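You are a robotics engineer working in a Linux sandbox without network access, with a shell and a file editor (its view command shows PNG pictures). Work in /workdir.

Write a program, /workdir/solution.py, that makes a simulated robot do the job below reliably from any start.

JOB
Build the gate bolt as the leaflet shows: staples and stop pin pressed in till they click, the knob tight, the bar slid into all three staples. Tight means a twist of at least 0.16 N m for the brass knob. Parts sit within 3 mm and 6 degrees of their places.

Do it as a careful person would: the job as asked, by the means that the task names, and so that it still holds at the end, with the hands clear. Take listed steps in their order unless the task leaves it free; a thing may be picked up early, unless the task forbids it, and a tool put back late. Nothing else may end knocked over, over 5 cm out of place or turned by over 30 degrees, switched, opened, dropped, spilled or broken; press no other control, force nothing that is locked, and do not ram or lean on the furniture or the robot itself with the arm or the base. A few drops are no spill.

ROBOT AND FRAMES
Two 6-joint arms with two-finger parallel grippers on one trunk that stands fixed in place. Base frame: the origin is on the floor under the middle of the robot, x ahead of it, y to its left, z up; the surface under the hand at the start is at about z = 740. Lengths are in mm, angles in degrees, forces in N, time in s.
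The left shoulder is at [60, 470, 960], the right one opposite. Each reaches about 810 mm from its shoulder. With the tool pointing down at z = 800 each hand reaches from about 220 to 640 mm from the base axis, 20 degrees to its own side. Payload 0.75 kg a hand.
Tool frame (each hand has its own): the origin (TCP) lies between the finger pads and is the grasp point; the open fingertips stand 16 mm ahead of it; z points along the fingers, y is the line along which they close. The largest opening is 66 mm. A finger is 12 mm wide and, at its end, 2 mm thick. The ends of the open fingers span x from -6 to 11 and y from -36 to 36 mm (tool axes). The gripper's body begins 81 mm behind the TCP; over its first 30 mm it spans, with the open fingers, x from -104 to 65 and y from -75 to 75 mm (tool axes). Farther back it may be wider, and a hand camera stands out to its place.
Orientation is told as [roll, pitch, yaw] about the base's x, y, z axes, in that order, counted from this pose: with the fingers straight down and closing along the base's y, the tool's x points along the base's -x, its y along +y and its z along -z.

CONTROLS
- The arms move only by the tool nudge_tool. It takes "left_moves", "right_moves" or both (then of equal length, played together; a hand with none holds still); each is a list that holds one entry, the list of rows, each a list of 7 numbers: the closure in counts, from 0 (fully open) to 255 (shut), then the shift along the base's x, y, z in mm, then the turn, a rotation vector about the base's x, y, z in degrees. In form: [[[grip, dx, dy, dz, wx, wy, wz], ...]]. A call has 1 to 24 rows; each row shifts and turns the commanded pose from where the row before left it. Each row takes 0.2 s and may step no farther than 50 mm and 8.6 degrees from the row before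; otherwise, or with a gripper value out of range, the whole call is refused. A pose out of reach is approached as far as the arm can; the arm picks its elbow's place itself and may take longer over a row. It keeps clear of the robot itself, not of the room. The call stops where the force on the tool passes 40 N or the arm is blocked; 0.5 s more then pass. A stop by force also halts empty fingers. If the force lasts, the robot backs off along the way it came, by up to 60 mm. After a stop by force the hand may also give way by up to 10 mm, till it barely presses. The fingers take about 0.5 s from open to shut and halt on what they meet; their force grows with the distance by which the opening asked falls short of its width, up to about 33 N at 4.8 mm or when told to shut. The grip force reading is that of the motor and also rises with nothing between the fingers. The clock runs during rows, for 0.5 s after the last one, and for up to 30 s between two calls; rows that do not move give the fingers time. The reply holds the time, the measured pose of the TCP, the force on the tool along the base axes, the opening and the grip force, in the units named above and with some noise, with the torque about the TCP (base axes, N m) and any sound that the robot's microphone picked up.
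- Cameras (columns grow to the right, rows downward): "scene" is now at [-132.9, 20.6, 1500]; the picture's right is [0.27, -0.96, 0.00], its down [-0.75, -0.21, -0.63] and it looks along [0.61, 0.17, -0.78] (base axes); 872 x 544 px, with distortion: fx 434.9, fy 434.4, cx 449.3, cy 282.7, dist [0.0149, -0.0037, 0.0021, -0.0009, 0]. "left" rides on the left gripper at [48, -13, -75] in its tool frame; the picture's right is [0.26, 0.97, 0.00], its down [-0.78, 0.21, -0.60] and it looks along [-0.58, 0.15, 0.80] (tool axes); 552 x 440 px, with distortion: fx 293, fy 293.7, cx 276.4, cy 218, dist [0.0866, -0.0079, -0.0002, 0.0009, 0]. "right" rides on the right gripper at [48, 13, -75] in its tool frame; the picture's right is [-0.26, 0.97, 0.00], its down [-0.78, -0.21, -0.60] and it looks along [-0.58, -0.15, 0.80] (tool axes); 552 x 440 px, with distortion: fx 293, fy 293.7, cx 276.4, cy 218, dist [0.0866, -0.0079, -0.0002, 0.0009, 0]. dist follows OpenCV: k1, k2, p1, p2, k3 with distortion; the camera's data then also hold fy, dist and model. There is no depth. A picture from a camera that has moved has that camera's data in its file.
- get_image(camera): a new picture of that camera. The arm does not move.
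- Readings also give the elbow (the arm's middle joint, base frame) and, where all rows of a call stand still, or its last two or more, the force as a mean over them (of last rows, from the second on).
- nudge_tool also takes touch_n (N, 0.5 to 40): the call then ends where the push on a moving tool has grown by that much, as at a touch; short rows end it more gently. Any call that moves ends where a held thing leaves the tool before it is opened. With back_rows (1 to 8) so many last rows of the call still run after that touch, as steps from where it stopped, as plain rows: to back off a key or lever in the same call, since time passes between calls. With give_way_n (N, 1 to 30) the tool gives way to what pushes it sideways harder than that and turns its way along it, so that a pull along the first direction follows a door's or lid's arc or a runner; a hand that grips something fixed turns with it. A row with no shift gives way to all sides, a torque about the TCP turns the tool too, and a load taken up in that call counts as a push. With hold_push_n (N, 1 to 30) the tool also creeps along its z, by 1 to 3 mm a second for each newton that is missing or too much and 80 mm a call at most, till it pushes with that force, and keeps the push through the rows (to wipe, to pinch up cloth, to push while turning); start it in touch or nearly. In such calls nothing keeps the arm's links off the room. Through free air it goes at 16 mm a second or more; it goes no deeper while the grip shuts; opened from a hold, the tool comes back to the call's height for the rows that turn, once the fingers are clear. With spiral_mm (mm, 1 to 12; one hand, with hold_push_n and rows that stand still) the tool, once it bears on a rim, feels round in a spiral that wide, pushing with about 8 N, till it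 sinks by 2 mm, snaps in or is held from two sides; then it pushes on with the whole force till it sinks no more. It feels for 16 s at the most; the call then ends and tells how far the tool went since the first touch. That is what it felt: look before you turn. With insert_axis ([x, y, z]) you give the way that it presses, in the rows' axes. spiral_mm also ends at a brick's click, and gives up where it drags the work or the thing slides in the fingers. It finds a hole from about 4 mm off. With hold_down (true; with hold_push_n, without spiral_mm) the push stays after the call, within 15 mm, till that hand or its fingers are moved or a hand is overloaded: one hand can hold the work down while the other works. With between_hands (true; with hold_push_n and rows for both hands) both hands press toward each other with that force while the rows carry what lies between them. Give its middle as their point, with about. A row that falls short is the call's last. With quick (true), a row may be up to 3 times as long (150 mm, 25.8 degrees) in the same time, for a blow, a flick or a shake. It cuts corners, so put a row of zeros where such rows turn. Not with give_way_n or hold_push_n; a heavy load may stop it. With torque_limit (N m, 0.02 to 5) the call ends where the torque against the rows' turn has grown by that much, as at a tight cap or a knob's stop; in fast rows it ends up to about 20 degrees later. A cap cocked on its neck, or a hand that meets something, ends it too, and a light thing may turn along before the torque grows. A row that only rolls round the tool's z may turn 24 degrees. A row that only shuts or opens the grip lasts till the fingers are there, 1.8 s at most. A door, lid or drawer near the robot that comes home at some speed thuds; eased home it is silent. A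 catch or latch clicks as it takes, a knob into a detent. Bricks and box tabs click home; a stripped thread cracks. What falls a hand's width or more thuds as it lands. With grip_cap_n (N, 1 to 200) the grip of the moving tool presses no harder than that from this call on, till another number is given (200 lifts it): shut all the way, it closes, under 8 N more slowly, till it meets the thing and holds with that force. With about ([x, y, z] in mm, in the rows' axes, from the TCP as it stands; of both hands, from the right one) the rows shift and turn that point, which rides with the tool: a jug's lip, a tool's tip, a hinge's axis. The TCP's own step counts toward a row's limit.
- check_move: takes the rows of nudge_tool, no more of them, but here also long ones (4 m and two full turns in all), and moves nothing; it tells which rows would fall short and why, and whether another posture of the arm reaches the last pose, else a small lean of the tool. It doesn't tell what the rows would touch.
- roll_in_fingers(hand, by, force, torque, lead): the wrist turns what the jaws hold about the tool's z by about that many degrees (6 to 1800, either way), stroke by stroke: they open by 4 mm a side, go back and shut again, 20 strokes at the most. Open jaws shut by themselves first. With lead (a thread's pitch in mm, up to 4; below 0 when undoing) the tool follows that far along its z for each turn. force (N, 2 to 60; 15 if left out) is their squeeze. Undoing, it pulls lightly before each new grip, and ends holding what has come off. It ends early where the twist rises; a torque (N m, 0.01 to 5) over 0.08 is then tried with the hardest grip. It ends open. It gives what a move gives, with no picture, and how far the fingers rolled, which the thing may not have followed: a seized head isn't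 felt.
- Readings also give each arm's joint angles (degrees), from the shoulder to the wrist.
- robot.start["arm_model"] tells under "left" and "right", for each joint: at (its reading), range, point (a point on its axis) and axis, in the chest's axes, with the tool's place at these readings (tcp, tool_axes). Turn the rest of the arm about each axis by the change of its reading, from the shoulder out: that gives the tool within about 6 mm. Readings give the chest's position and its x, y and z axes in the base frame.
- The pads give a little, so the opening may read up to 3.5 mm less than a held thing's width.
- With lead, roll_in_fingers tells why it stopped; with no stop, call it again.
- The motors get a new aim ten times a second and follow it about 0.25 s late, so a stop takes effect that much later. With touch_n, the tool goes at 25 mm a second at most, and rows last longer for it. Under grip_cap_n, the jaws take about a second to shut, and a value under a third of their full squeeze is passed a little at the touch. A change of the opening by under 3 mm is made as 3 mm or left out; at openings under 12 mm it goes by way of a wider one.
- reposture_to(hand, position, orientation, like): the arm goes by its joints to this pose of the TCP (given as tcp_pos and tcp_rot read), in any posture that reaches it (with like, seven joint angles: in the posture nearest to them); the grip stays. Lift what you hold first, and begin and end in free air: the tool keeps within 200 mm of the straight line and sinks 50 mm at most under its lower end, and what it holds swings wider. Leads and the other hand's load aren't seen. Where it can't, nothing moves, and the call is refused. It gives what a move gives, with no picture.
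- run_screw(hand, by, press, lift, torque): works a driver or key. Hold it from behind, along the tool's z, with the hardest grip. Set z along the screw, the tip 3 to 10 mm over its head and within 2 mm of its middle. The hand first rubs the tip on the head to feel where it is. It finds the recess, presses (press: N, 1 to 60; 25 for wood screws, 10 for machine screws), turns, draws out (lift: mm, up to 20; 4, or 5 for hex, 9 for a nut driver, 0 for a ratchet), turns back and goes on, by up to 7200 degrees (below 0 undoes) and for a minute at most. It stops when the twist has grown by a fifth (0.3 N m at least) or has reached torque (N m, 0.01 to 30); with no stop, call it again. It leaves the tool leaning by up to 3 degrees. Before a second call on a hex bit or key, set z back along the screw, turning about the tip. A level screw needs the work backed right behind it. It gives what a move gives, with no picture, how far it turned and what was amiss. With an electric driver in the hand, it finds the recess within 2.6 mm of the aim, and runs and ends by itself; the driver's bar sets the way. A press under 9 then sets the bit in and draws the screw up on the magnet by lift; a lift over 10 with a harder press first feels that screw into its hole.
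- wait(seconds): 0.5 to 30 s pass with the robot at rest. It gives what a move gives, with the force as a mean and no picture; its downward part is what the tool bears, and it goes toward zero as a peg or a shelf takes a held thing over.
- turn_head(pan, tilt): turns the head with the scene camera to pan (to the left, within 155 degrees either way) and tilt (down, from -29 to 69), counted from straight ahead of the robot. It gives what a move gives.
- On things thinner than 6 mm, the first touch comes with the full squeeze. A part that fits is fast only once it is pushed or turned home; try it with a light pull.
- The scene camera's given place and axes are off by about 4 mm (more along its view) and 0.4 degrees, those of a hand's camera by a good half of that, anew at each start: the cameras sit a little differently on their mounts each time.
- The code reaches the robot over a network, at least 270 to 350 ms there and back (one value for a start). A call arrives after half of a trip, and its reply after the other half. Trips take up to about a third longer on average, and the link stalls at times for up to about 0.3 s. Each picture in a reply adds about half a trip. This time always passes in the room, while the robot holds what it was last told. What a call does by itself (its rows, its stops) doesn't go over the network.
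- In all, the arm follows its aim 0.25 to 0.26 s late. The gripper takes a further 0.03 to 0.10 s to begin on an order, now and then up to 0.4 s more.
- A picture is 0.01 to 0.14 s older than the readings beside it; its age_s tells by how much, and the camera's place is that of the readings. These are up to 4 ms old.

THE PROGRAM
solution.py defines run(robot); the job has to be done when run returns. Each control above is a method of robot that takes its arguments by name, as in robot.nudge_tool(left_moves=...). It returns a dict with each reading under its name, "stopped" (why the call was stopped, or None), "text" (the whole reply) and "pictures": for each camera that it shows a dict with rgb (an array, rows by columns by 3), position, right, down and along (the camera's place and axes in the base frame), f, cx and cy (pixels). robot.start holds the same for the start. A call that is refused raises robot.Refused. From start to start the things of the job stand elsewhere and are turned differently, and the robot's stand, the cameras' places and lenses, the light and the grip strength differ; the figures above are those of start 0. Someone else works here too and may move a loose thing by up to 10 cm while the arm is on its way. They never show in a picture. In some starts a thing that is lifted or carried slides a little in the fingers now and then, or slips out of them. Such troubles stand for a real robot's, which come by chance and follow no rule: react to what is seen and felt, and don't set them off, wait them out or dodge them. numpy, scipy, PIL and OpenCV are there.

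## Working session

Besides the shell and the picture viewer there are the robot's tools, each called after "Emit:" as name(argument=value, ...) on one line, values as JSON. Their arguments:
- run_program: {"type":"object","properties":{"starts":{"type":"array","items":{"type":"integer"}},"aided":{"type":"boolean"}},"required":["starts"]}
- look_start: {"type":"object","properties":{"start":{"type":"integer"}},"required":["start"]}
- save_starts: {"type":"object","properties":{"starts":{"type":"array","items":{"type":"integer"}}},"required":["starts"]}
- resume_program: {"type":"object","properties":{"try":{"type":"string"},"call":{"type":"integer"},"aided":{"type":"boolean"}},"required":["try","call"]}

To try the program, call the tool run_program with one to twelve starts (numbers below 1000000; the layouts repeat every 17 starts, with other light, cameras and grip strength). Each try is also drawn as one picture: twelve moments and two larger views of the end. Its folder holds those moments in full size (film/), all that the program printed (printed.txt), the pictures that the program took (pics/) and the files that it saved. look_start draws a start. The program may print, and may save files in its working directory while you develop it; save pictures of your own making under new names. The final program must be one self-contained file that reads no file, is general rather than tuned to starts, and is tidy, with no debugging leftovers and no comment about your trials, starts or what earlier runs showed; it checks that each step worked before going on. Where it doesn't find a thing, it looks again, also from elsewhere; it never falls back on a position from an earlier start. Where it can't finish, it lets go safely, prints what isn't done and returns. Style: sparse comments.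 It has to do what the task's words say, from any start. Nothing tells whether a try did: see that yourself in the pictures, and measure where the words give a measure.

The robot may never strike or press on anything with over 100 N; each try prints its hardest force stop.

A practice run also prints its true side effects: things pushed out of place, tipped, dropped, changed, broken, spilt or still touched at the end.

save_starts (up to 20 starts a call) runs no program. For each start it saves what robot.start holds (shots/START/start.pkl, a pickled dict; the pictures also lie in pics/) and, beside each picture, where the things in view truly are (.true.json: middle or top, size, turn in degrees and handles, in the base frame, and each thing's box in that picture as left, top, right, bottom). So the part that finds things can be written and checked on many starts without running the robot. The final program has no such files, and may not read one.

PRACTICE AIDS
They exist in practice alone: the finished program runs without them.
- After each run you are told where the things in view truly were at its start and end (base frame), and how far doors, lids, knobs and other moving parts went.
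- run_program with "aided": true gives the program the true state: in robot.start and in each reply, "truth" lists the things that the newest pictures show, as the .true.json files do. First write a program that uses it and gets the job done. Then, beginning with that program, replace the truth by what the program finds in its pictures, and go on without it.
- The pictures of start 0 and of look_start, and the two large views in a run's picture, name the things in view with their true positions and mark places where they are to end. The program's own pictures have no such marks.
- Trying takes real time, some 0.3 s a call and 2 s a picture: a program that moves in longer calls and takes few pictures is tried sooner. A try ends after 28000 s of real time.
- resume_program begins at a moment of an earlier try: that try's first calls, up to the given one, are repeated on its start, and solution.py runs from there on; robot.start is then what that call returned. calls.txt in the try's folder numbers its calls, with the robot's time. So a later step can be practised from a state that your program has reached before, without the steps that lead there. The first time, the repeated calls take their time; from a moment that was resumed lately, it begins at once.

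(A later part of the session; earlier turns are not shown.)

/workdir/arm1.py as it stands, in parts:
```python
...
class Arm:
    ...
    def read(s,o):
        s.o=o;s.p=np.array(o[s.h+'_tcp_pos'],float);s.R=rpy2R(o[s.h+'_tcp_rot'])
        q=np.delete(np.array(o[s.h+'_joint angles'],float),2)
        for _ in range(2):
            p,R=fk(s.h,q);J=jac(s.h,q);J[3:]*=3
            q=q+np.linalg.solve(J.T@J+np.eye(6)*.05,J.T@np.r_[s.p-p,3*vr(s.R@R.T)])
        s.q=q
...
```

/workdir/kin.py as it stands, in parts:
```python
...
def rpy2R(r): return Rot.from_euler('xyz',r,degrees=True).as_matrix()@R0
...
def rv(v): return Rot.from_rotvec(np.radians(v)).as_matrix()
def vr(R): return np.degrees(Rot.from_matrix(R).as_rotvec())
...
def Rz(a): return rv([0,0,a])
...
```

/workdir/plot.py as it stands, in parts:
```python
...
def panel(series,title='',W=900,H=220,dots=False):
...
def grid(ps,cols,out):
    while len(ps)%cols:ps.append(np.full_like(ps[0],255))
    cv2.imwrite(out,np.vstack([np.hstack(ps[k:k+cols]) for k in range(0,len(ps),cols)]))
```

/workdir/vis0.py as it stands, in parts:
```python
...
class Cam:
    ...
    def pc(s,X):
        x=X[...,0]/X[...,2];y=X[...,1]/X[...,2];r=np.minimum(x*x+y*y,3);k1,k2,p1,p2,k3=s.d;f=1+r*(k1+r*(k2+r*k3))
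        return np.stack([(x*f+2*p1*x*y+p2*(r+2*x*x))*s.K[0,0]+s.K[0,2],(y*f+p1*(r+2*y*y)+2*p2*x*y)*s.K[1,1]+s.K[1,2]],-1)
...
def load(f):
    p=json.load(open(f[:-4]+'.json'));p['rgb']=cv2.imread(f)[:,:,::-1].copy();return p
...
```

View /workdir/v/a.png

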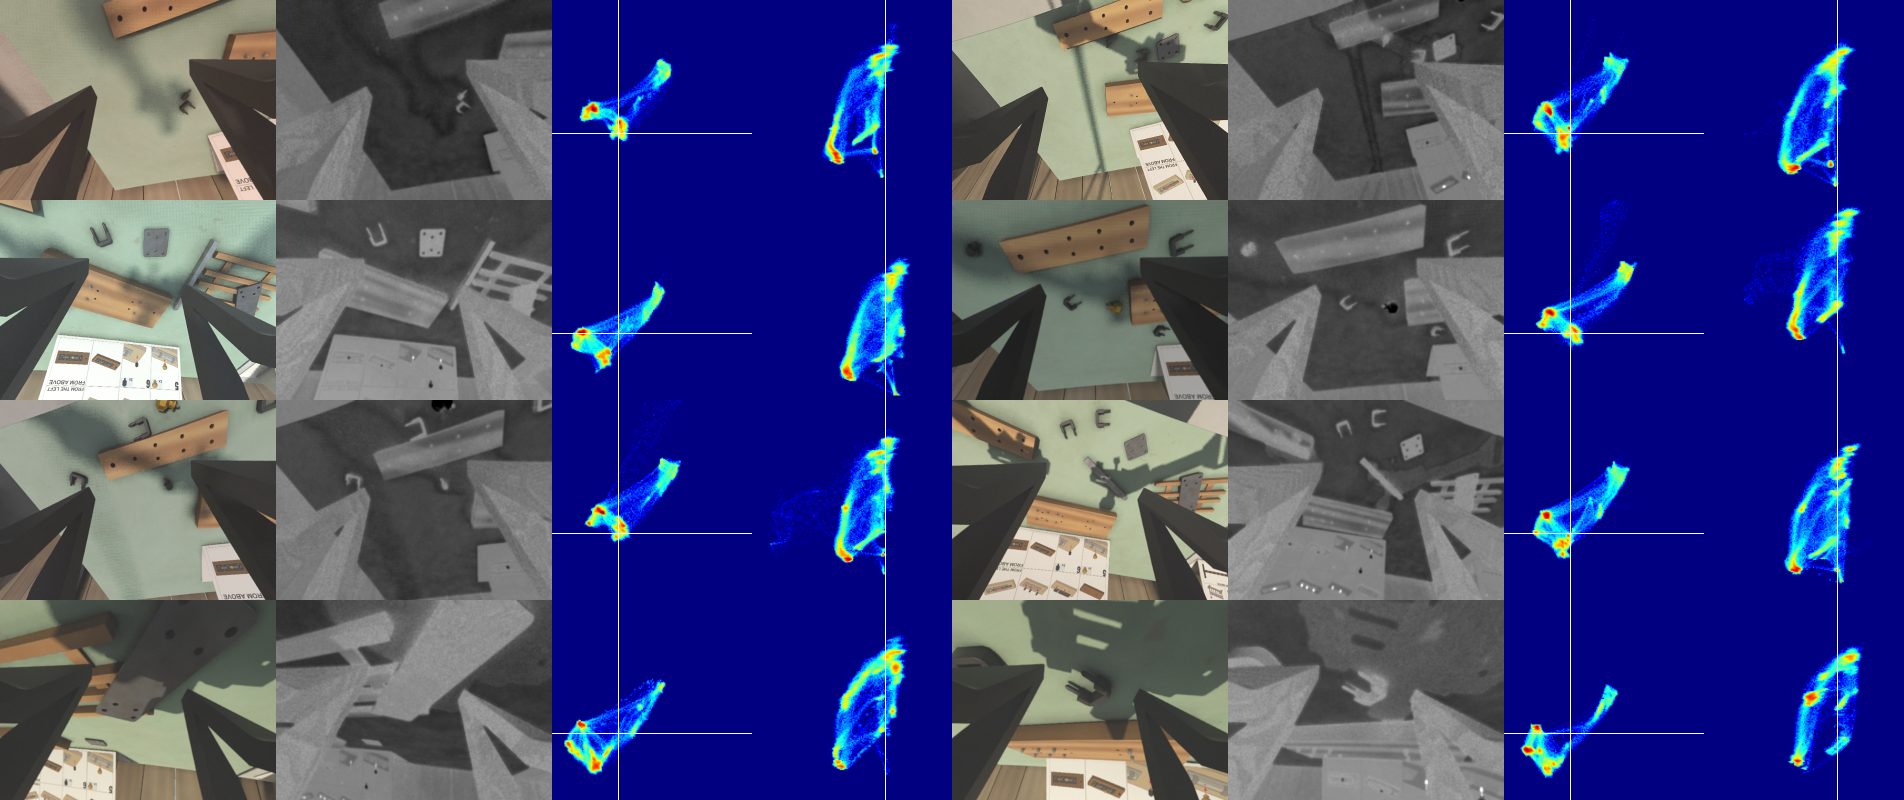

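```bash
cd /workdir; cat > vis1.py <<'E'
import numpy as np,cv2,json,pickle
from kin import *
from vis0 import Cam,load,ortho
def T(R=np.eye(3),p=(0,0,0)):
    M=np.eye(4);M[:3,:3]=R;M[:3,3]=p;return M
def ap(M,X): return np.asarray(X,float)@M[:3,:3].T+M[:3,3]
inv=np.linalg.inv
def twist(x): return T(rv(x[3:]),x[:3])
def untwist(M): return np.r_[M[:3,3],vr(M[:3,:3])]
def box(x0,x1,y0,y1,z0,z1): return np.array([[x,y,z] for x in(x0,x1) for y in(y0,y1) for z in(z0,z1)],float)
def lathe(x,y,prof,n=16):
    a=np.arange(n)*2*np.pi/n
    return np.array([[x+r*np.cos(t),y+r*np.sin(t),z] for r,z in prof for t in a])
class View(Cam):
    def __init__(s,p,hand=None):
        super().__init__(p);s.hand=hand;s.T=T(s.R,s.c)
        I=cv2.GaussianBlur(s.rgb.astype(np.float32),(0,0),.8)
        lum=I.mean(2);dark=np.percentile(lum,2)
        ref=I[lum<np.percentile(lum,18)]
        white=np.median(ref/ref.mean(1,keepdims=True),0)
        s.I=I=(I/white).astype(np.float32)
        l=np.log(np.maximum(I-.55*dark,.2*dark))
        a,b=l[...,0]-l[...,1],l[...,2]-l[...,1]
        s.a,s.b=a,b
        M=inv(np.array([[-.14,.33],[-.17,-.42]]))
        g=np.clip(M[0,0]*a+M[0,1]*b,0,1.2);w=np.clip(M[1,0]*a+M[1,1]*b,0,1.2)
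        s.L=l.mean(2)
        m=np.clip(1-g-w,0,1)
        s.F={'wood':np.minimum(w,1),'metal':m-.6*s.L,'hole':.4*m-1.2*s.L,'steel':m,'green':g,'brass':np.clip(-b-.3,0,.6)*1.6}
        s.F={k:v.astype(np.float32) for k,v in s.F.items()}
def samp(F,uv):
    uv=uv.astype(np.float32);return cv2.remap(F,uv[...,0],uv[...,1],cv2.INTER_LINEAR,borderMode=cv2.BORDER_REPLICATE)
def clipz(X,zmin=12):
    f=X[:,2]>=zmin
    if f.all() or not f.any():return X[f]
    a=X[f][:,None];b=X[~f][None]
    return np.r_[X[f],(a+(b-a)*((a[...,2]-zmin)/(a[...,2]-b[...,2]))[...,None]).reshape(-1,3)]
def rim(v,X,gap):
    X=clipz(X)
    if len(X)<3:return None
    n=X[:,:2]/X[:,2:];h=cv2.convexHull(n.astype(np.float32),returnPoints=False)[:,0]
    if len(h)<3:return None
    a=X[h];b=np.roll(a,-1,0);d=(np.roll(n[h],-1,0)-n[h])*v.K[0,0];L=np.hypot(*d.T)+1e-9;c=np.r_[0,np.cumsum(L)]
    k=int(np.clip(c[-1]/gap,10,900));s=(np.arange(k)+.5)*c[-1]/k;i=np.searchsorted(c,s)-1;t=(s-c[i])/L[i]
    t=t*a[i,2]/(t*a[i,2]+(1-t)*b[i,2])
    P=a[i]+(b[i]-a[i])*t[:,None];e=(b-a)[i];e/=np.linalg.norm(e,axis=1)[:,None]
    uv=v.pc(P);tg=v.pc(P+.2*e)-uv;tg/=np.linalg.norm(tg,axis=1)[:,None]+1e-12
    return P,uv,np.c_[tg[:,1],-tg[:,0]]
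def fill(mask,uv,val=1):
    cv2.fillPoly(mask,[np.round(np.clip(uv,-3000,3000)*8).astype(np.int32)],val,shift=3)
def peek(mask,uv):
    H,W=mask.shape;u=np.round(uv).astype(int);ok=(u[:,0]>1)&(u[:,0]<W-2)&(u[:,1]>1)&(u[:,1]<H-2)
    return ~ok|(mask[u[:,1].clip(0,H-1),u[:,0].clip(0,W-1)]>0)
def outline(v,body,M,hide=None,gap=3):
    H,W=v.L.shape;R=[(k,m,rim(v,ap(M,X),gap*(2 if m=='wood' else 1))) for k,(X,m) in enumerate(body)];R=[r for r in R if r[2]]
    masks={}
    for k,m,r in R:fill(masks.setdefault(m,np.zeros((H,W),np.uint8)),r[1])
    out=[]
    for k,m,(P,uv,n) in R:
        bad=peek(masks[m],uv+2*n)|(np.hypot(P[:,0],P[:,1])>1.25*P[:,2])
        if m in('wood','hole') and 'metal' in masks and len(body)>9: bad|=peek(masks['metal'],uv)
        if hide is not None:bad|=peek(hide,uv)|peek(hide,uv+2*n)
        g=~bad;out.append((P[g],uv[g],n[g],np.full(g.sum(),k)))
    return [np.concatenate(x) for x in zip(*out)]
def search(v,body,uv,n,idx,reach):
    st=.5 if reach<8 else 1.;h=int(round(1.5/st));K=int(reach/st);pad=h+int(3/st)
    s=np.arange(-K-pad,K+pad+1)*st;G=uv[:,None]+n[:,None]*s[None,:,None]
    mats=np.array([m for _,m in body])[idx];F=np.zeros(G.shape[:2],np.float32)
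    for m in set(mats):F[mats==m]=samp(v.F[m],G[mats==m])
    r=(F[:,pad-h:-pad-h]-F[:,pad+h:len(s)-pad+h]);sc=s[pad:-pad]
    j=np.argmax(np.minimum(r,.5+.2*r)*np.exp(-.5*(sc/reach)**2),1);i=np.arange(len(j));q=r[i,j];j=j+pad
    if st==1:return s[j],q
    C=samp(v.I,G)[i[:,None],j[:,None]+np.arange(-6,7)]
    d=C[:,9:12].mean(1)-C[:,1:4].mean(1);g=np.einsum('nkc,nc->nk',C[:,2:]-C[:,:-2],d)
    k=np.argmax(g[:,1:-1]*np.exp(-.5*(np.arange(-4,5)/5)**2),1)+1;a,b,c=g[i,k-1],g[i,k],g[i,k+1]
    return s[j]+st*(k-5+np.clip(.5*(a-c)/np.minimum(a-2*b+c,-1e-6),-1,1)),q
def jacpt(v,P,n):
    J=np.stack([np.einsum('nk,nk->n',v.pc(P+.01*e)-v.pc(P),n)*100 for e in np.eye(3)],1);return J
def fit(v,body,M0,sig,hide=None,reaches=(20,12,7,5,3,2),start=None):
    M=M0 if start is None else start
    Pi=np.diag(1/np.square(sig)) if np.ndim(sig)==1 else inv(sig)
    for reach in reaches:
        P,uv,n,idx=outline(v,body,M,hide)
        if len(P)<8:return M,0,None
        s,q=search(v,body,uv,n,idx,reach)
        X=ap(inv(M),P);Jp=jacpt(v,P,n)@M[:3,:3];J=np.c_[Jp,np.cross(X,Jp)*np.pi/180]
        x0=untwist(inv(M0)@M);x=np.zeros(6);w0=np.clip((q-.08)/.25,0,1)
        for c in (reach*1.5,reach,reach*.6,reach*.4,reach*.4):
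            c=max(c,.8);w=w0/(1+((s-J@x)/c)**2)**2
            Hm=(J.T*w)@J/max(c,1.5)**2+Pi;x=np.linalg.solve(Hm,(J.T*w)@s/max(c,1.5)**2-Pi@x0)
        M=M@twist(x)
    res=s-J@x
    return M,float(np.mean(w0*(np.abs(res)<1.2))),dict(X=X,J=J,Jp=Jp,res=res,w=w,idx=idx,uv=uv,n=n,H=Hm,s=s)
def draw(v,body,M,hide=None,z=2,im=None,col=(0,0,255)):
    if im is None:im=cv2.resize((255*(v.rgb[:,:,::-1]/255)**.75).astype(np.uint8),None,fx=z,fy=z,interpolation=cv2.INTER_CUBIC)
    P,uv,n,idx=outline(v,body,M,hide)
    for u in uv:cv2.circle(im,tuple(np.round(((u+.5)*z-.5)*8).astype(int)),6,col,-1,cv2.LINE_AA,3)
    return im
def fingermask(v):
    m=((v.F['steel']>.6)&(v.L<np.percentile(v.L,2)+1.1)).astype(np.uint8)
    t=np.zeros_like(m)
    for poly in ([(0,110),(180,110),(180,170),(20,440),(0,440)],[(320,195),(335,162),(380,165),(552,260),(552,440),(380,440)]):
        p=np.array(poly)
        if v.hand=='right':p=p*[-1,1]+[552,0]
        cv2.fillPoly(t,[p],1)
    return cv2.dilate(m&t,np.ones((7,7),np.uint8))
E
cat > t1.py <<'E'
from vis1 import *
HO=[(-126,0)]+[(x,y) for x in(-55,35,103) for y in(-13,13)]
PE=[(x,y) for x in(-75,55,86,120) for y in(-19,19)]
body=[(box(-150,150,-58,58,-28,0),'wood')]+[(lathe(x,y,[(2.9 if y else 3.4,0)]),'hole') for x,y in HO]+[(lathe(x,y,[(3,0),(3,4.5),(1,9)]),'metal') for x,y in PE]
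if __name__=='__main__':
  import time
  out={}
  for run,c,yaw in (('006_start11',[499,173],-174),('006_start4',[515,62],-95)):
    log=pickle.load(open(f'runs/{run}/log.pkl','rb'));B=T(Rz(yaw),[*c,768]);ims=[];R=[]
    t=time.time();rng=np.random.default_rng(0);prev={}
    for h,p,o in log:
        v=View(p,h);hide=fingermask(v) if h!='scene' else None
        M0=inv(v.T)@B;best=None
        for k in range(14):
            if k==0 and h in prev: Tc=prev[h]@v.T
            else:
                Tc=v.T.copy();Tc[:3,:3]=rv(rng.normal(0,3,3))@Tc[:3,:3];Tc[:3,3]+=rng.normal(0,5,3)
            r=fit(v,body,inv(Tc)@B,np.array([30,30,30,8,8,8.]),hide,reaches=(30,30,20,20,12,7,5,3,2))
            if best is None or r[1]>best[1]:best=r
            if best[1]>.8:break
        M,q,info=best;Tc=B@inv(M)
        if q>.6:prev[h]=Tc@inv(v.T)
        R.append((h,M,q));print(h[0],'%.2f'%q,end=' ')
        ims.append(cv2.resize(draw(v,body,M,hide)[:880,:1104],(552,440),interpolation=cv2.INTER_AREA))
    print(time.time()-t);out[run]=R
    cv2.imwrite(f'v/{run}.png',np.vstack([np.hstack(ims[k:k+3]) for k in range(0,9,3)]))
  pickle.dump(out,open('t1.pkl','wb'))
E
python3 t1.py
```

```text
s 0.82 l 0.73 l 0.85 l 0.85 l 0.74 l 0.79 l 0.75 l 0.84 l 0.81 l 0.83 l 0.84 l 0.78 l 0.80 l 0.83 l 0.81 l 0.91 l 0.82 l 0.88 l 0.78 l 0.81 l 0.82 l 0.56 l 0.86 l 0.83 l 0.93 l 0.80 l 0.83 l 0.80 l 0.87 l 0.87 l 0.77 l 0.88 l 0.80 l 0.82 l 0.87 l 0.83 l 0.83 r 0.84 r 0.88 r 0.93 r 0.81 r 0.84 r 0.84 r 0.86 r 0.83 r 0.87 r 0.86 r 0.77 r 0.85 r 0.88 r 0.85 11.595551013946533
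s 0.87 l 0.90 l 0.83 l 0.71 l 0.73 l 0.86 l 0.86 l 0.90 l 0.88 l 0.75 l 0.90 l 0.81 l 0.88 l 0.83 l 0.84 l 0.80 l 0.82 l 0.92 l 0.80 l 0.80 l 0.79 l 0.86 l 0.79 l 0.87 l 0.83 l 0.88 l 0.90 l 0.84 l 0.86 l 0.85 l 0.87 l 0.89 l 0.89 l 0.90 l 0.90 l 0.90 l 0.91 r 0.86 r 0.96 r 0.82 r 0.86 r 0.83 r 0.82 r 0.88 r 0.96 r 0.87 r 0.82 r 0.87 r 0.85 r 0.74 r 0.86 10.167844772338867
```

View /workdir/v/006_start11.png

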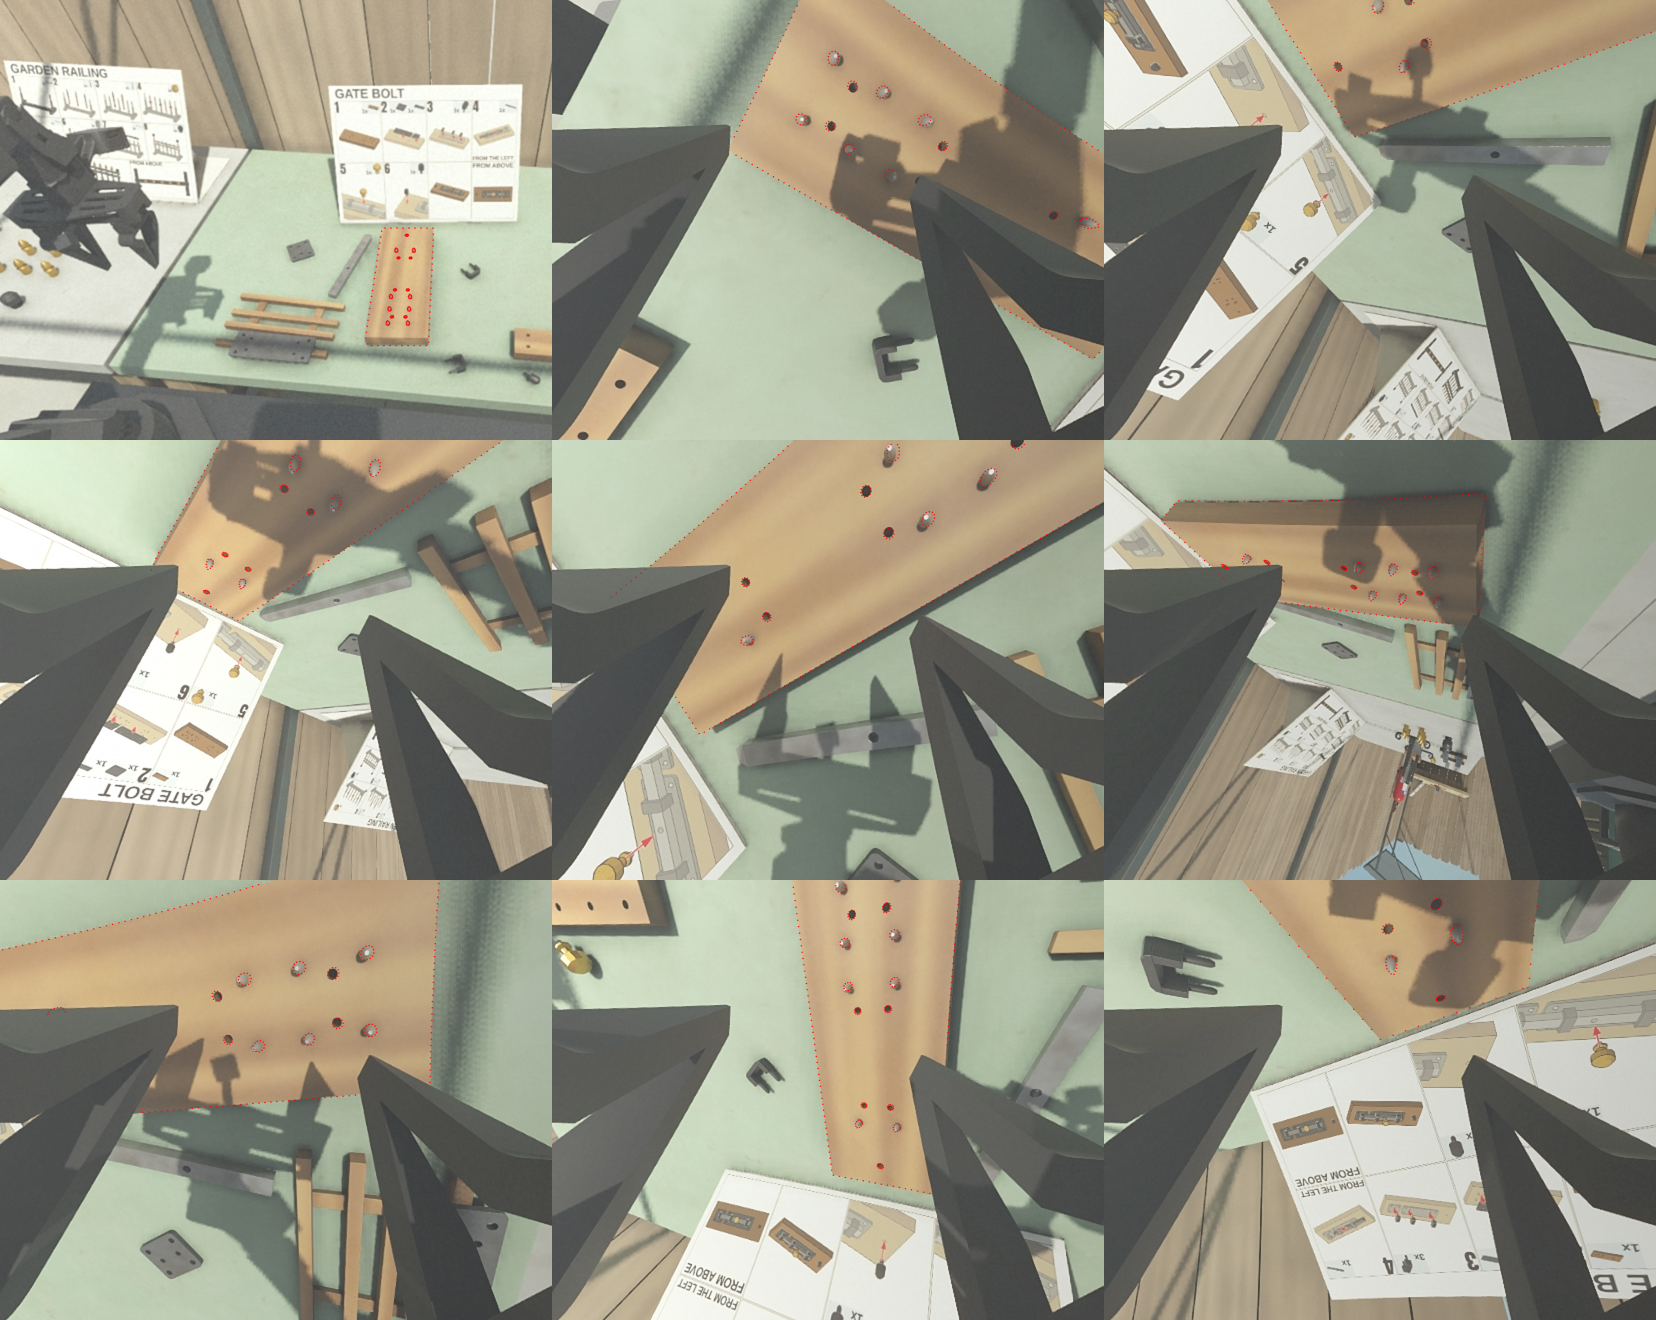

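```bash
cd /workdir; cat > ba.py <<'E'
from vis1 import *
def sdist(v,body,M,P,idx,only=None):
    out=np.zeros(len(P));n=P[:,:2]/P[:,2:]*v.K[0,0]
    for k in np.unique(idx):
        if only is not None and k not in only:continue
        X=clipz(ap(M,body[k][0]));q=X[:,:2]/X[:,2:]*v.K[0,0];h=q[cv2.convexHull(q.astype(np.float32),returnPoints=False)[:,0]]
        e=np.roll(h,-1,0)-h;L=np.hypot(*e.T);g=L>1e-4;nn=np.c_[e[g,1],-e[g,0]]/L[g,None]
        out[idx==k]=-np.max(n[idx==k]@nn.T-(nn*h[g]).sum(1),1)
    return out
def bundle(mk,th,views,free,iters=4,prior=2.,reaches=(4,3,2)):
    # views: list of [v,M,hide,sig]
    th=dict(th)
    for it in range(iters):
        body=mk(th);pb=[mk({**th,k:th[k]+.05}) for k in free];n=len(free);H=np.eye(n)/prior**2;g=np.zeros(n);Q=[]
        ch=[[i for i in range(len(body)) if not np.array_equal(b[i][0],body[i][0])] for b in pb]
        for V in views:
            v,M,hide,sig=V[:4];M0=V[4] if len(V)>4 else M
            M,q,I=fit(v,body,M0,sig,hide,reaches=reaches,start=M);V[1]=M;Q.append(q)
            if I is None or q<.4:continue
            P=ap(M,I['X']);d0=sdist(v,body,M,P,I['idx'])
            D=np.stack([np.where(np.isin(I['idx'],c),sdist(v,b,M,P,I['idx'],c)-d0,0)/.05 for b,c in zip(pb,ch)],1)
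            w=I['w']/2.25;J=I['J'];C=(D.T*w)@J
            H+=(D.T*w)@D-C@np.linalg.solve(I['H'],C.T);g+=(D.T*w)@I['res']
        d=np.linalg.solve(H,g)*1.3
        for k,x in zip(free,d):th[k]+=x
    sd=np.sqrt(np.diag(inv(H)))
    print('q %.3f'%np.mean(Q),' '.join('%s=%.2f(%.2f)'%(k,th[k],s) for k,s in zip(free,sd)))
    return th
E
cat > t2.py <<'E'
from ba import *
def mk(t):
    HO=[(t['xp'],0)]+[(t[k],y*t['hy']) for k in('s1','s2','s3') for y in(-1,1)]
    PE=[(t[k],y*t['py']) for k in('p1','p2','p3','p4') for y in(-1,1)]
    return [(box(-150,150,-t['w'],t['w'],-t['th'],0),'wood')]+[(lathe(x,y,[(t['hr'] if y else t['pr'],0)]),'hole') for x,y in HO]+[(lathe(x,y,[(t['r'],0),(t['r'],t['h1']),(t['r2'],t['h2'])]),'metal') for x,y in PE]
th=dict(xp=-126,s1=-55,s2=35,s3=103,hy=13,py=19,p1=-75,p2=55,p3=86,p4=120,w=58,th=28,hr=2.9,pr=3.4,r=3,h1=4.5,r2=1,h2=9)
out=pickle.load(open('t1.pkl','rb'));views=[]
for run in out:
    for (h,p,o),(_,M,q) in zip(pickle.load(open(f'runs/{run}/log.pkl','rb')),out[run]):
        v=View(p,h);views.append([v,M,fingermask(v) if h!='scene' else None,np.full(6,30.)])
for k in range(2):th=bundle(mk,th,views,list(th),iters=3)
res=[]
for V in views:
    M,q,I=fit(V[0],mk(th),V[1],V[3],V[2],reaches=(3,2));res.append((M,q,I['H']))
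pickle.dump(res,open('t2.pkl','wb'))
E
python3 t2.py
```

```text
q 0.921 xp=-125.00(0.11) s1=-54.97(0.09) s2=35.02(0.09) s3=102.04(0.08) hy=12.60(0.03) py=19.00(0.03) p1=-73.04(0.10) p2=52.98(0.09) p3=84.95(0.08) p4=118.94(0.08) w=57.97(0.04) th=26.74(0.15) hr=2.62(0.02) pr=3.11(0.06) r=3.02(0.03) h1=4.66(0.17) r2=1.26(0.14) h2=8.60(0.22)
q 0.920 xp=-124.99(0.11) s1=-54.98(0.09) s2=35.01(0.09) s3=102.03(0.08) hy=12.61(0.03) py=19.00(0.03) p1=-73.02(0.09) p2=52.94(0.09) p3=84.93(0.08) p4=118.94(0.08) w=57.98(0.04) th=26.68(0.15) hr=2.62(0.02) pr=3.11(0.06) r=3.03(0.03) h1=4.70(0.16) r2=1.32(0.15) h2=8.52(0.22)
```

```bash
cd /workdir
cat > t3.py <<'E'
from vis1 import *
from plot import *
from scipy.optimize import least_squares
np.set_printoptions(precision=2,suppress=True,linewidth=170)
res=pickle.load(open('t2.pkl','rb'));i=0;D={}
for run,c,yaw in (('006_start11',[499,173],-174),('006_start4',[515,62],-95)):
    B=T(Rz(yaw),[*c,768])
    for h,p,o in pickle.load(open(f'runs/{run}/log.pkl','rb')):
        M,q,H=res[i];i+=1;v=Cam(p);Tc=T(v.R,v.c)
        if h=='scene':print('scene',untwist(inv(B)@Tc@M));continue
        Tt=T(rpy2R(o[h+'_tcp_rot']),o[h+'_tcp_pos'])
        if q>.7:D.setdefault((run,h),[]).append(dict(B=B,M=M,H=H,Tc=Tc,Tt=Tt,q=ik(h,Tt[:3,3],Tt[:3,:3]),F=o[h+'_wrist_force'],o=o))
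pickle.dump(D,open('t3.pkl','wb'))
ps=[]
for (run,h),L in D.items():
    mt=np.array([untwist(inv(d['Tt'])@d['Tc']) for d in L]);print(run,h,'mount',mt.mean(0),mt.std(0))
    X=twist(mt.mean(0));E=[];E2=[];E3=[]
    for d in L:
        Tt=d['B']@inv(d['M'])@inv(X);E.append(np.linalg.solve(jac(h,d['q']),np.r_[Tt[:3,3]-d['Tt'][:3,3],vr(Tt[:3,:3]@d['Tt'][:3,:3].T)]))
        E2.append(np.r_[Tt[:3,3]-d['Tt'][:3,3],vr(Tt[:3,:3]@d['Tt'][:3,:3].T)]);E3.append(untwist(inv(d['Tt'])@Tt))
    for n,e in(('joint',E),('world',E2),('tool',E3)):print(n,np.mean(e,0),np.std(e,0))
    E=np.array(E);Q=np.array([d['q'] for d in L])
    for j in range(6):ps.append(panel([(Q[:,j],E[:,j])],f'{h} j{j}',W=300,H=200,dots=True))
grid(ps,6,'v/a.png')
E
python3 t3.py
```

```text
scene [ 5.92  3.58 12.28  0.04 -0.51 -0.61]
scene [ 9.18  0.94  2.05  0.01 -0.69 -0.46]
006_start11 left mount [ 48.09 -12.47 -75.37 -31.12 -23.9   72.49] [0.3  0.52 0.38 0.11 0.09 0.07]
joint [-2.01 -1.34  1.7   5.37 -1.69  2.22] [0.3  0.46 0.95 0.34 0.74 0.59]
world [ 1.33  3.7   3.9  -4.92  2.07  6.05] [4.29 4.15 5.2  0.6  0.76 0.99]
tool [-0.99  2.82 -4.97  2.58 -0.25 -6.32] [3.89 4.43 4.99 2.41 3.4  1.73]
006_start11 right mount [ 47.39  11.83 -75.23 -25.71 -33.33 100.89] [0.39 0.47 0.33 0.09 0.07 0.06]
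joint [-0.42  0.61 -0.88  0.21  1.47  1.22] [0.12 0.26 0.45 0.53 0.42 0.57]
world [ 2.3  -3.15 -3.46 -0.56  1.48 -1.17] [1.05 0.56 0.84 0.36 0.46 0.3 ]
tool [ 3.   -3.17  1.82 -0.2   0.97  1.69] [2.12 1.37 0.75 0.58 0.36 0.14]
006_start4 left mount [ 47.71 -13.01 -75.13 -31.12 -23.96  72.43] [0.32 0.32 0.42 0.06 0.09 0.06]
joint [-1.54  1.59 -2.61  2.14  3.29  1.78] [0.32 0.64 1.21 0.54 0.72 0.95]
world [ 5.92  8.16 -3.02 -0.41  3.31  3.54] [2.6  4.44 2.99 0.44 0.74 1.04]
tool [-2.71  8.4   3.33 -0.19  1.63 -4.05] [4.65 3.88 4.53 2.15 1.21 0.52]
006_start4 right mount [ 47.14  12.85 -74.95 -25.66 -33.33 100.82] [0.64 0.36 0.45 0.07 0.08 0.03]
joint [-1.44 -1.26  2.28  4.5  -2.4   1.19] [0.14 0.42 0.76 0.65 0.53 0.86]
world [ 3.3  -3.47  1.96  4.06  2.71 -3.63] [4.19 2.1  4.3  0.26 0.55 0.65]
tool [-0.91 -4.83 -2.26 -1.71 -0.56  4.88] [3.35 3.33 3.96 1.91 2.51 0.85]
```

View /workdir/v/a.png

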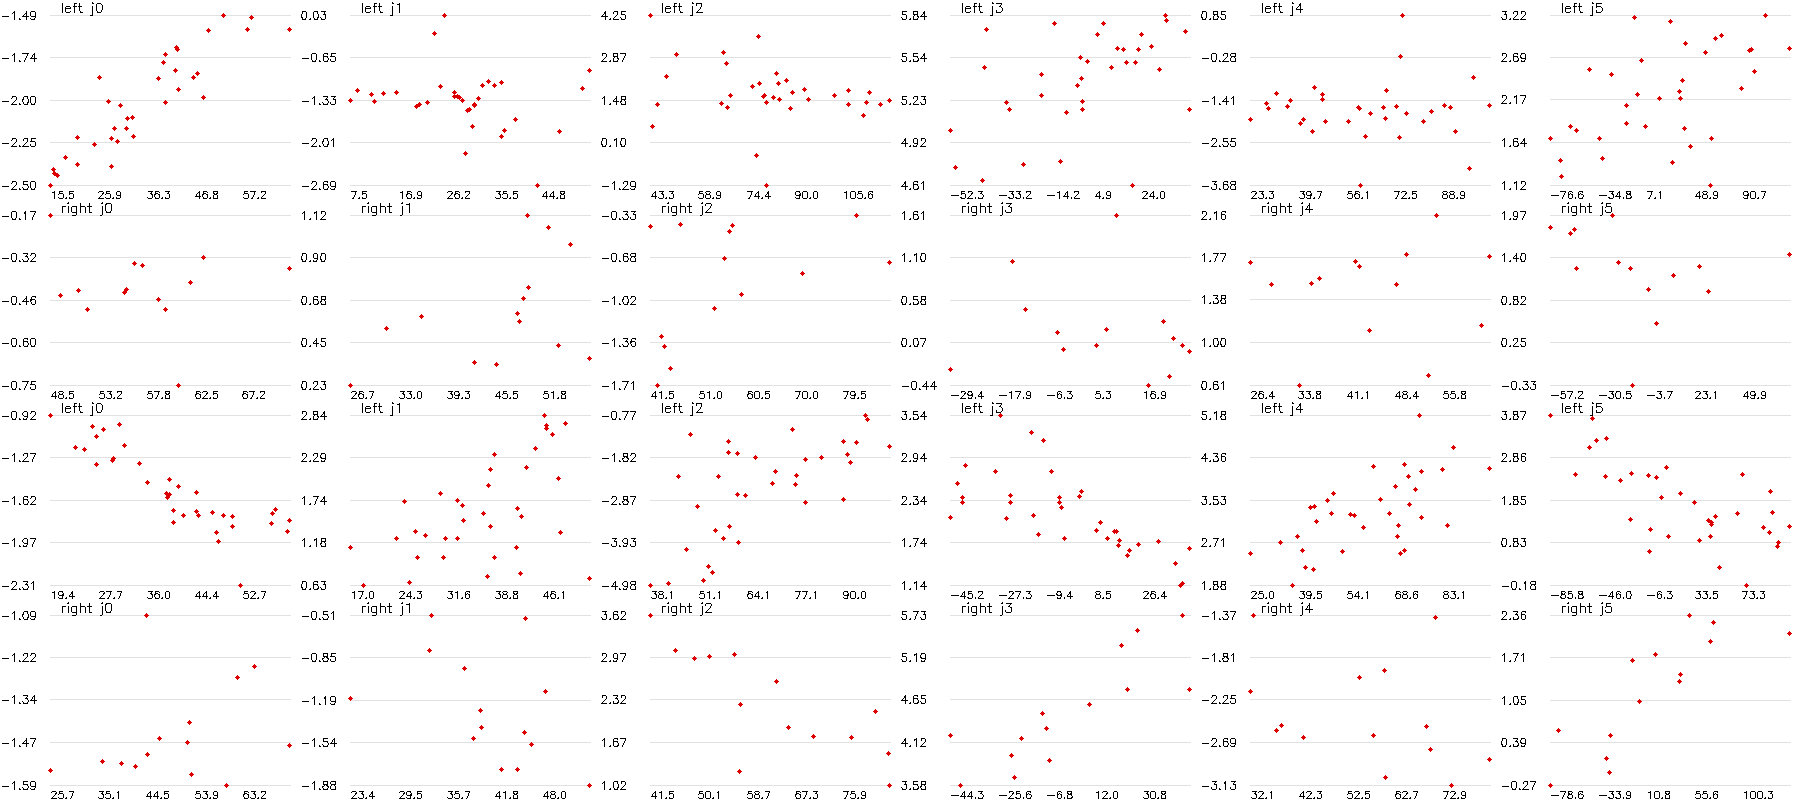

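```bash
cd /workdir; cat > t4.py <<'E'
from vis1 import *
from plot import *
from scipy.optimize import least_squares
np.set_printoptions(precision=2,suppress=True,linewidth=170)
X0={}
for h in SG:
    m=[]
    for s in range(17):
        d=pickle.load(open(f'shots/{s}/start.pkl','rb'));v=Cam(d['pictures'][h])
        m.append(untwist(inv(T(rpy2R(d[h+'_tcp_rot']),d[h+'_tcp_pos']))@T(v.R,v.c)))
    print(h,np.mean(m,0),np.std(m,0));X0[h]=twist(np.mean(m,0))
D=pickle.load(open('t3.pkl','rb'))
def grav(h,q):
    p,R,ax=fk(h,q,True);S,E,W=ax[0][0],ax[2][0],ax[3][0]
    ms=[(.8,(S+E)/2,2),(.75,(E+W)/2,3),(.85,W+R[:,2]*90+R[:,0]*-10,6)]
    return np.array([sum(m*np.cross(c-o,[0,0,-9.81e-3])@a for m,c,n in ms if j<n) for j,(o,a) in enumerate(ax)])
for (run,h),L in D.items():
    for d in L:
        Tt=d['Tc']@inv(X0[h]);d['q']=ik(h,Tt[:3,3],Tt[:3,:3]);d['g']=grav(h,d['q']);d['U']=np.linalg.cholesky(d['H']).T
ps=[]
for run in ('006_start11','006_start4'):
  for opt in ('','g','s','gs','b','t'):
    def resid(x,raw=False):
        out=[]
        for k,h in enumerate(SG):
            y=x[6+k*30:36+k*30]
            for d in D[(run,h)]:
                q=d['q']+y[:6]+('g' in opt)*y[12:18]*d['g']+('s' in opt)*y[18:24]*(d['q']-[40,30,70,0,60,0])/100
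                p,R=fk(h,q);Tt=T(R,p)
                if 'b' in opt:Tt=twist(y[24:30]*[3,3,3,.3,.3,.3])@Tt
                if 't' in opt:Tt=Tt@T(p=(0,0,-200))@twist(y[24:30])@T(p=(0,0,200))
                M=inv(Tt@X0[h]@twist(y[6:12]))@d['B']@twist(x[:6])
                e=untwist(inv(d['M'])@M)
                if raw:
                    Ta=d['B']@twist(x[:6])@inv(d['M'])@inv(X0[h]@twist(y[6:12]));w=np.r_[Ta[:3,3]-Tt[:3,3],vr(Ta[:3,:3]@Tt[:3,:3].T)]
                    out.append(np.r_[w,np.linalg.solve(jac(h,q),w)])
                else:out.append(np.linalg.solve(np.linalg.cholesky(inv(d['H'])+np.diag([.3,.3,.3,.05,.05,.05])**2),e))
        if raw:return np.array(out)
        return np.r_[np.ravel(out),x[:6]/[1,1,2,.02,.02,.5],x[6:]/np.tile([9]*6+[3,3,3,.4,.4,.4]+[3]*18,2)]
    r=least_squares(resid,np.zeros(66),loss='soft_l1',max_nfev=15);e=resid(r.x,True)
    print(run,opt,'cost %.0f'%r.cost,'mad',1.48*np.median(abs(e),0))
    if opt in('','gs'):
        print(' board',r.x[:6])
        for k in(0,1):print('  ',r.x[6+30*k:30+30*k])
E
python3 t4.py
```

```text
left [ 47.63 -12.53 -75.25 -31.15 -23.99  72.42] [0.41 0.53 0.19 0.06 0.05 0.07]
right [ 47.76  12.66 -75.24 -25.68 -33.36 100.8 ] [0.6  0.61 0.32 0.08 0.07 0.08]
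006_start11  cost 443 mad [1.52 2.1  0.79 0.62 0.29 0.21 0.19 0.9  1.46 0.62 0.96 0.66]
 board [-0.16  0.19 -0.07 -0.24  0.07 -0.55]
   [-1.67 -0.43  0.32  4.94 -0.93  1.05  0.17  0.1  -0.26 -0.04  0.82 -0.84  0.   -0.   -0.   -0.   -0.   -0.   -0.   -0.    0.   -0.   -0.    0.  ]
   [-0.25  0.17  0.26 -0.    0.49  1.    0.11  0.02  0.06 -0.12 -0.38  0.82  0.    0.    0.    0.    0.    0.    0.    0.    0.    0.    0.    0.  ]
006_start11 g cost 157 mad [0.36 0.74 0.66 0.17 0.22 0.1  0.14 0.13 0.36 0.25 0.37 0.61]
006_start11 s cost 135 mad [0.38 0.47 0.88 0.23 0.14 0.16 0.13 0.22 0.25 0.41 0.24 0.46]
006_start11 gs cost 137 mad [0.57 0.66 0.6  0.23 0.13 0.09 0.12 0.11 0.34 0.22 0.4  0.37]
 board [-0.24  0.5  -0.1  -0.11  0.09 -0.51]
   [-1.77 -0.68  0.44  5.21 -1.47  0.82  0.39  0.07 -0.38  0.04  0.57 -0.92 -0.   -0.05  0.21  0.1  -0.27 -0.01  0.51  0.73  0.07 -0.18 -0.18  0.03]
   [-0.09  0.18 -0.01 -0.74  0.65  1.38  0.21  0.04  0.23  0.12 -0.37  1.13 -0.    0.01 -0.01 -0.17  0.12  0.01 -0.26 -0.21  0.15  0.16  0.01 -0.03]
006_start11 b cost 67 mad [0.4  0.48 0.36 0.15 0.09 0.07 0.08 0.12 0.28 0.25 0.29 0.23]
006_start11 t cost 126 mad [0.4  0.59 0.51 0.2  0.12 0.15 0.1  0.21 0.32 0.26 0.26 0.4 ]
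006_start4  cost 100 mad [0.44 0.38 0.42 0.11 0.16 0.07 0.1  0.27 0.58 0.19 0.45 0.37]
 board [-2.56 -2.07  0.31  0.06 -0.13  0.79]
   [-1.45  0.16 -0.24  2.1   2.28  1.53 -0.23  0.56  3.13 -0.11  0.81 -0.65 -0.    0.   -0.   -0.   -0.    0.   -0.    0.    0.   -0.    0.    0.  ]
   [-1.01 -0.38  0.43  4.09 -1.01  0.32 -1.03  0.24 -0.13 -0.22 -0.28  0.93  0.    0.    0.    0.    0.    0.    0.    0.    0.    0.    0.    0.  ]
006_start4 g cost 309 mad [1.26 1.78 1.07 0.45 0.28 0.15 0.33 0.39 0.71 0.55 0.55 0.57]
006_start4 s cost 58 mad [0.57 0.28 0.32 0.08 0.25 0.06 0.12 0.22 0.45 0.2  0.45 0.29]
006_start4 gs cost 470 mad [0.94 0.85 0.63 0.28 0.34 0.25 0.26 0.29 0.56 0.66 0.49 0.86]
 board [-0.6  -0.47  0.14  0.17 -0.15  0.38]
   [-1.33  0.64 -0.4   2.    2.46  1.27 -0.05  0.81  1.28 -0.23  0.84 -0.78 -0.    0.05 -0.26 -0.09  0.4  -0.09 -0.97 -0.81  0.19  0.08  0.05 -0.16]
   [-1.66 -0.51  0.13  5.37 -1.17 -0.23 -0.35  0.04 -0.16 -0.55  0.26  0.17  0.   -0.04  0.3   0.12 -0.47 -0.    0.44  0.55 -0.82 -0.11  0.55 -0.03]
006_start4 b cost 53 mad [0.41 0.3  0.22 0.1  0.13 0.05 0.07 0.17 0.29 0.15 0.27 0.18]
006_start4 t cost 54 mad [0.45 0.26 0.26 0.11 0.17 0.05 0.07 0.19 0.34 0.18 0.39 0.2 ]
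```

```bash
cd /workdir; python3 - <<'E'
s=open('t4.py').read()
s=s.replace("r=least_squares(resid,np.zeros(66),loss='soft_l1',max_nfev=15);e=resid(r.x,True)","r=gn(resid,66);e=resid(r.x,True)")
s=s.replace("ps=[]\n","""ps=[]
class O:pass
def gn(f,n):
    x=np.zeros(n)
    for it in range(4):
        r=f(x);J=np.stack([(f(x+1e-3*e)-r)/1e-3 for e in np.eye(n)],1);d=np.zeros(n)
        for k in range(8):
            w=1/np.sqrt(1+((r+J@d)/1.5)**2) if (it or k) else np.ones(len(r))
            d=-np.linalg.solve((J.T*w)@J,(J.T*w)@r)
        x=x+d
    o=O();o.x=x;o.cost=np.sum(np.sqrt(1+f(x)**2)-1);return o
""").replace("in('','gs')","in('','g','b')").replace("r.x[6+30*k:30+30*k]","r.x[6+30*k:18+30*k],r.x[18+30*k:24+30*k] if opt=='g' else r.x[30+30*k:36+30*k]").replace("('','g','s','gs','b','t')","('','g','s','b','t')")
open('t4.py','w').write(s)
E
python3 t4.py | tail -n +3
```

```text
006_start11  cost 47 mad [0.25 0.36 0.43 0.14 0.08 0.05 0.08 0.11 0.23 0.23 0.26 0.25]
 board [-0.5   4.9   0.05 -0.01 -0.01 -0.82]
   [-1.52 -0.35  0.34  5.35 -1.46  1.85  1.67  0.88 -1.58  0.06 -0.06 -0.08] [0. 0. 0. 0. 0. 0.]
   [-0.35 -0.18  0.56 -0.71  0.8   2.54 -0.33 -0.34 -0.1  -0.07  0.22  0.17] [0. 0. 0. 0. 0. 0.]
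006_start11 g cost 43 mad [0.16 0.33 0.46 0.12 0.08 0.05 0.08 0.11 0.28 0.18 0.31 0.21]
 board [-0.36  4.52  1.31 -0.01 -0.   -0.8 ]
   [-1.54 -0.63  0.56  5.36 -1.43  1.87  1.6   1.27 -2.08  0.08 -0.04 -0.06] [ 0.    0.02 -0.05 -0.12 -0.13 -1.03]
   [-0.32 -0.14 -0.06 -0.71  0.88  2.55 -0.23  0.05 -0.24 -0.01  0.2   0.16] [ 0.   -0.01  0.15 -0.17 -0.24 -1.41]
006_start11 s cost 44 mad [0.21 0.34 0.45 0.1  0.08 0.05 0.08 0.11 0.27 0.18 0.3  0.23]
006_start11 b cost 38 mad [0.21 0.33 0.39 0.12 0.07 0.05 0.07 0.09 0.23 0.16 0.24 0.19]
 board [ 0.05 -0.04 -0.08 -0.   -0.   -0.25]
   [-2.04 -0.04  0.26  5.36 -1.49  1.86  1.49  1.09 -1.65  0.1  -0.03 -0.05] [-0.13 -0.77  0.25 -0.7  -0.75  0.1 ]
   [-0.05  0.04  0.44 -0.68  0.81  2.68  0.02 -0.55  0.02 -0.06  0.17  0.13] [ 1.77 -0.03  0.26  0.25 -0.39  1.41]
006_start11 t cost 47 mad [0.25 0.36 0.43 0.14 0.08 0.05 0.08 0.11 0.23 0.21 0.27 0.25]
006_start4  cost 50 mad [0.49 0.26 0.24 0.09 0.15 0.05 0.07 0.16 0.34 0.18 0.29 0.2 ]
 board [-6.46 -2.09  0.64  0.   -0.01  1.03]
   [-1.72 -0.08  0.17  2.04  2.29  2.51  0.8   0.97  2.66 -0.08  0.19  0.11] [0. 0. 0. 0. 0. 0.]
   [-0.81 -0.26  0.12  4.05 -1.08  1.16 -2.51  0.3   1.57 -0.11  0.38  0.32] [0. 0. 0. 0. 0. 0.]
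006_start4 g cost 45 mad [0.47 0.27 0.21 0.07 0.16 0.05 0.08 0.16 0.3  0.18 0.26 0.17]
 board [-5.86 -3.02  1.3   0.   -0.01  0.98]
   [-1.63 -0.25  0.21  2.05  2.31  2.56  0.7   1.13  2.41 -0.09  0.2   0.13] [ 0.    0.01  0.02 -0.03 -0.2  -0.58]
   [-0.78 -1.14  0.74  4.07 -1.16  1.21 -2.34  0.02  1.69 -0.15  0.36  0.31] [ 0.    0.07 -0.06  0.1   0.01 -1.55]
006_start4 s cost 44 mad [0.48 0.27 0.18 0.08 0.16 0.06 0.07 0.15 0.26 0.17 0.23 0.25]
006_start4 b cost 28 mad [0.42 0.25 0.19 0.06 0.14 0.05 0.06 0.16 0.32 0.13 0.25 0.15]
 board [ 0.03 -0.04 -0.07 -0.   -0.    0.19]
   [-1.12 -0.07  0.18  2.06  2.25  2.62  0.6   0.87  2.82 -0.1   0.22  0.14] [ 1.67  0.6  -0.12  0.05  0.04 -1.22]
   [-1.08 -0.01  0.09  4.04 -1.27  1.49 -1.35 -0.06  2.53 -0.1   0.15  0.14] [-0.43  0.01  0.58  0.99 -0.18 -0.38]
006_start4 t cost 49 mad [0.49 0.25 0.24 0.09 0.15 0.05 0.07 0.16 0.34 0.18 0.29 0.2 ]
```

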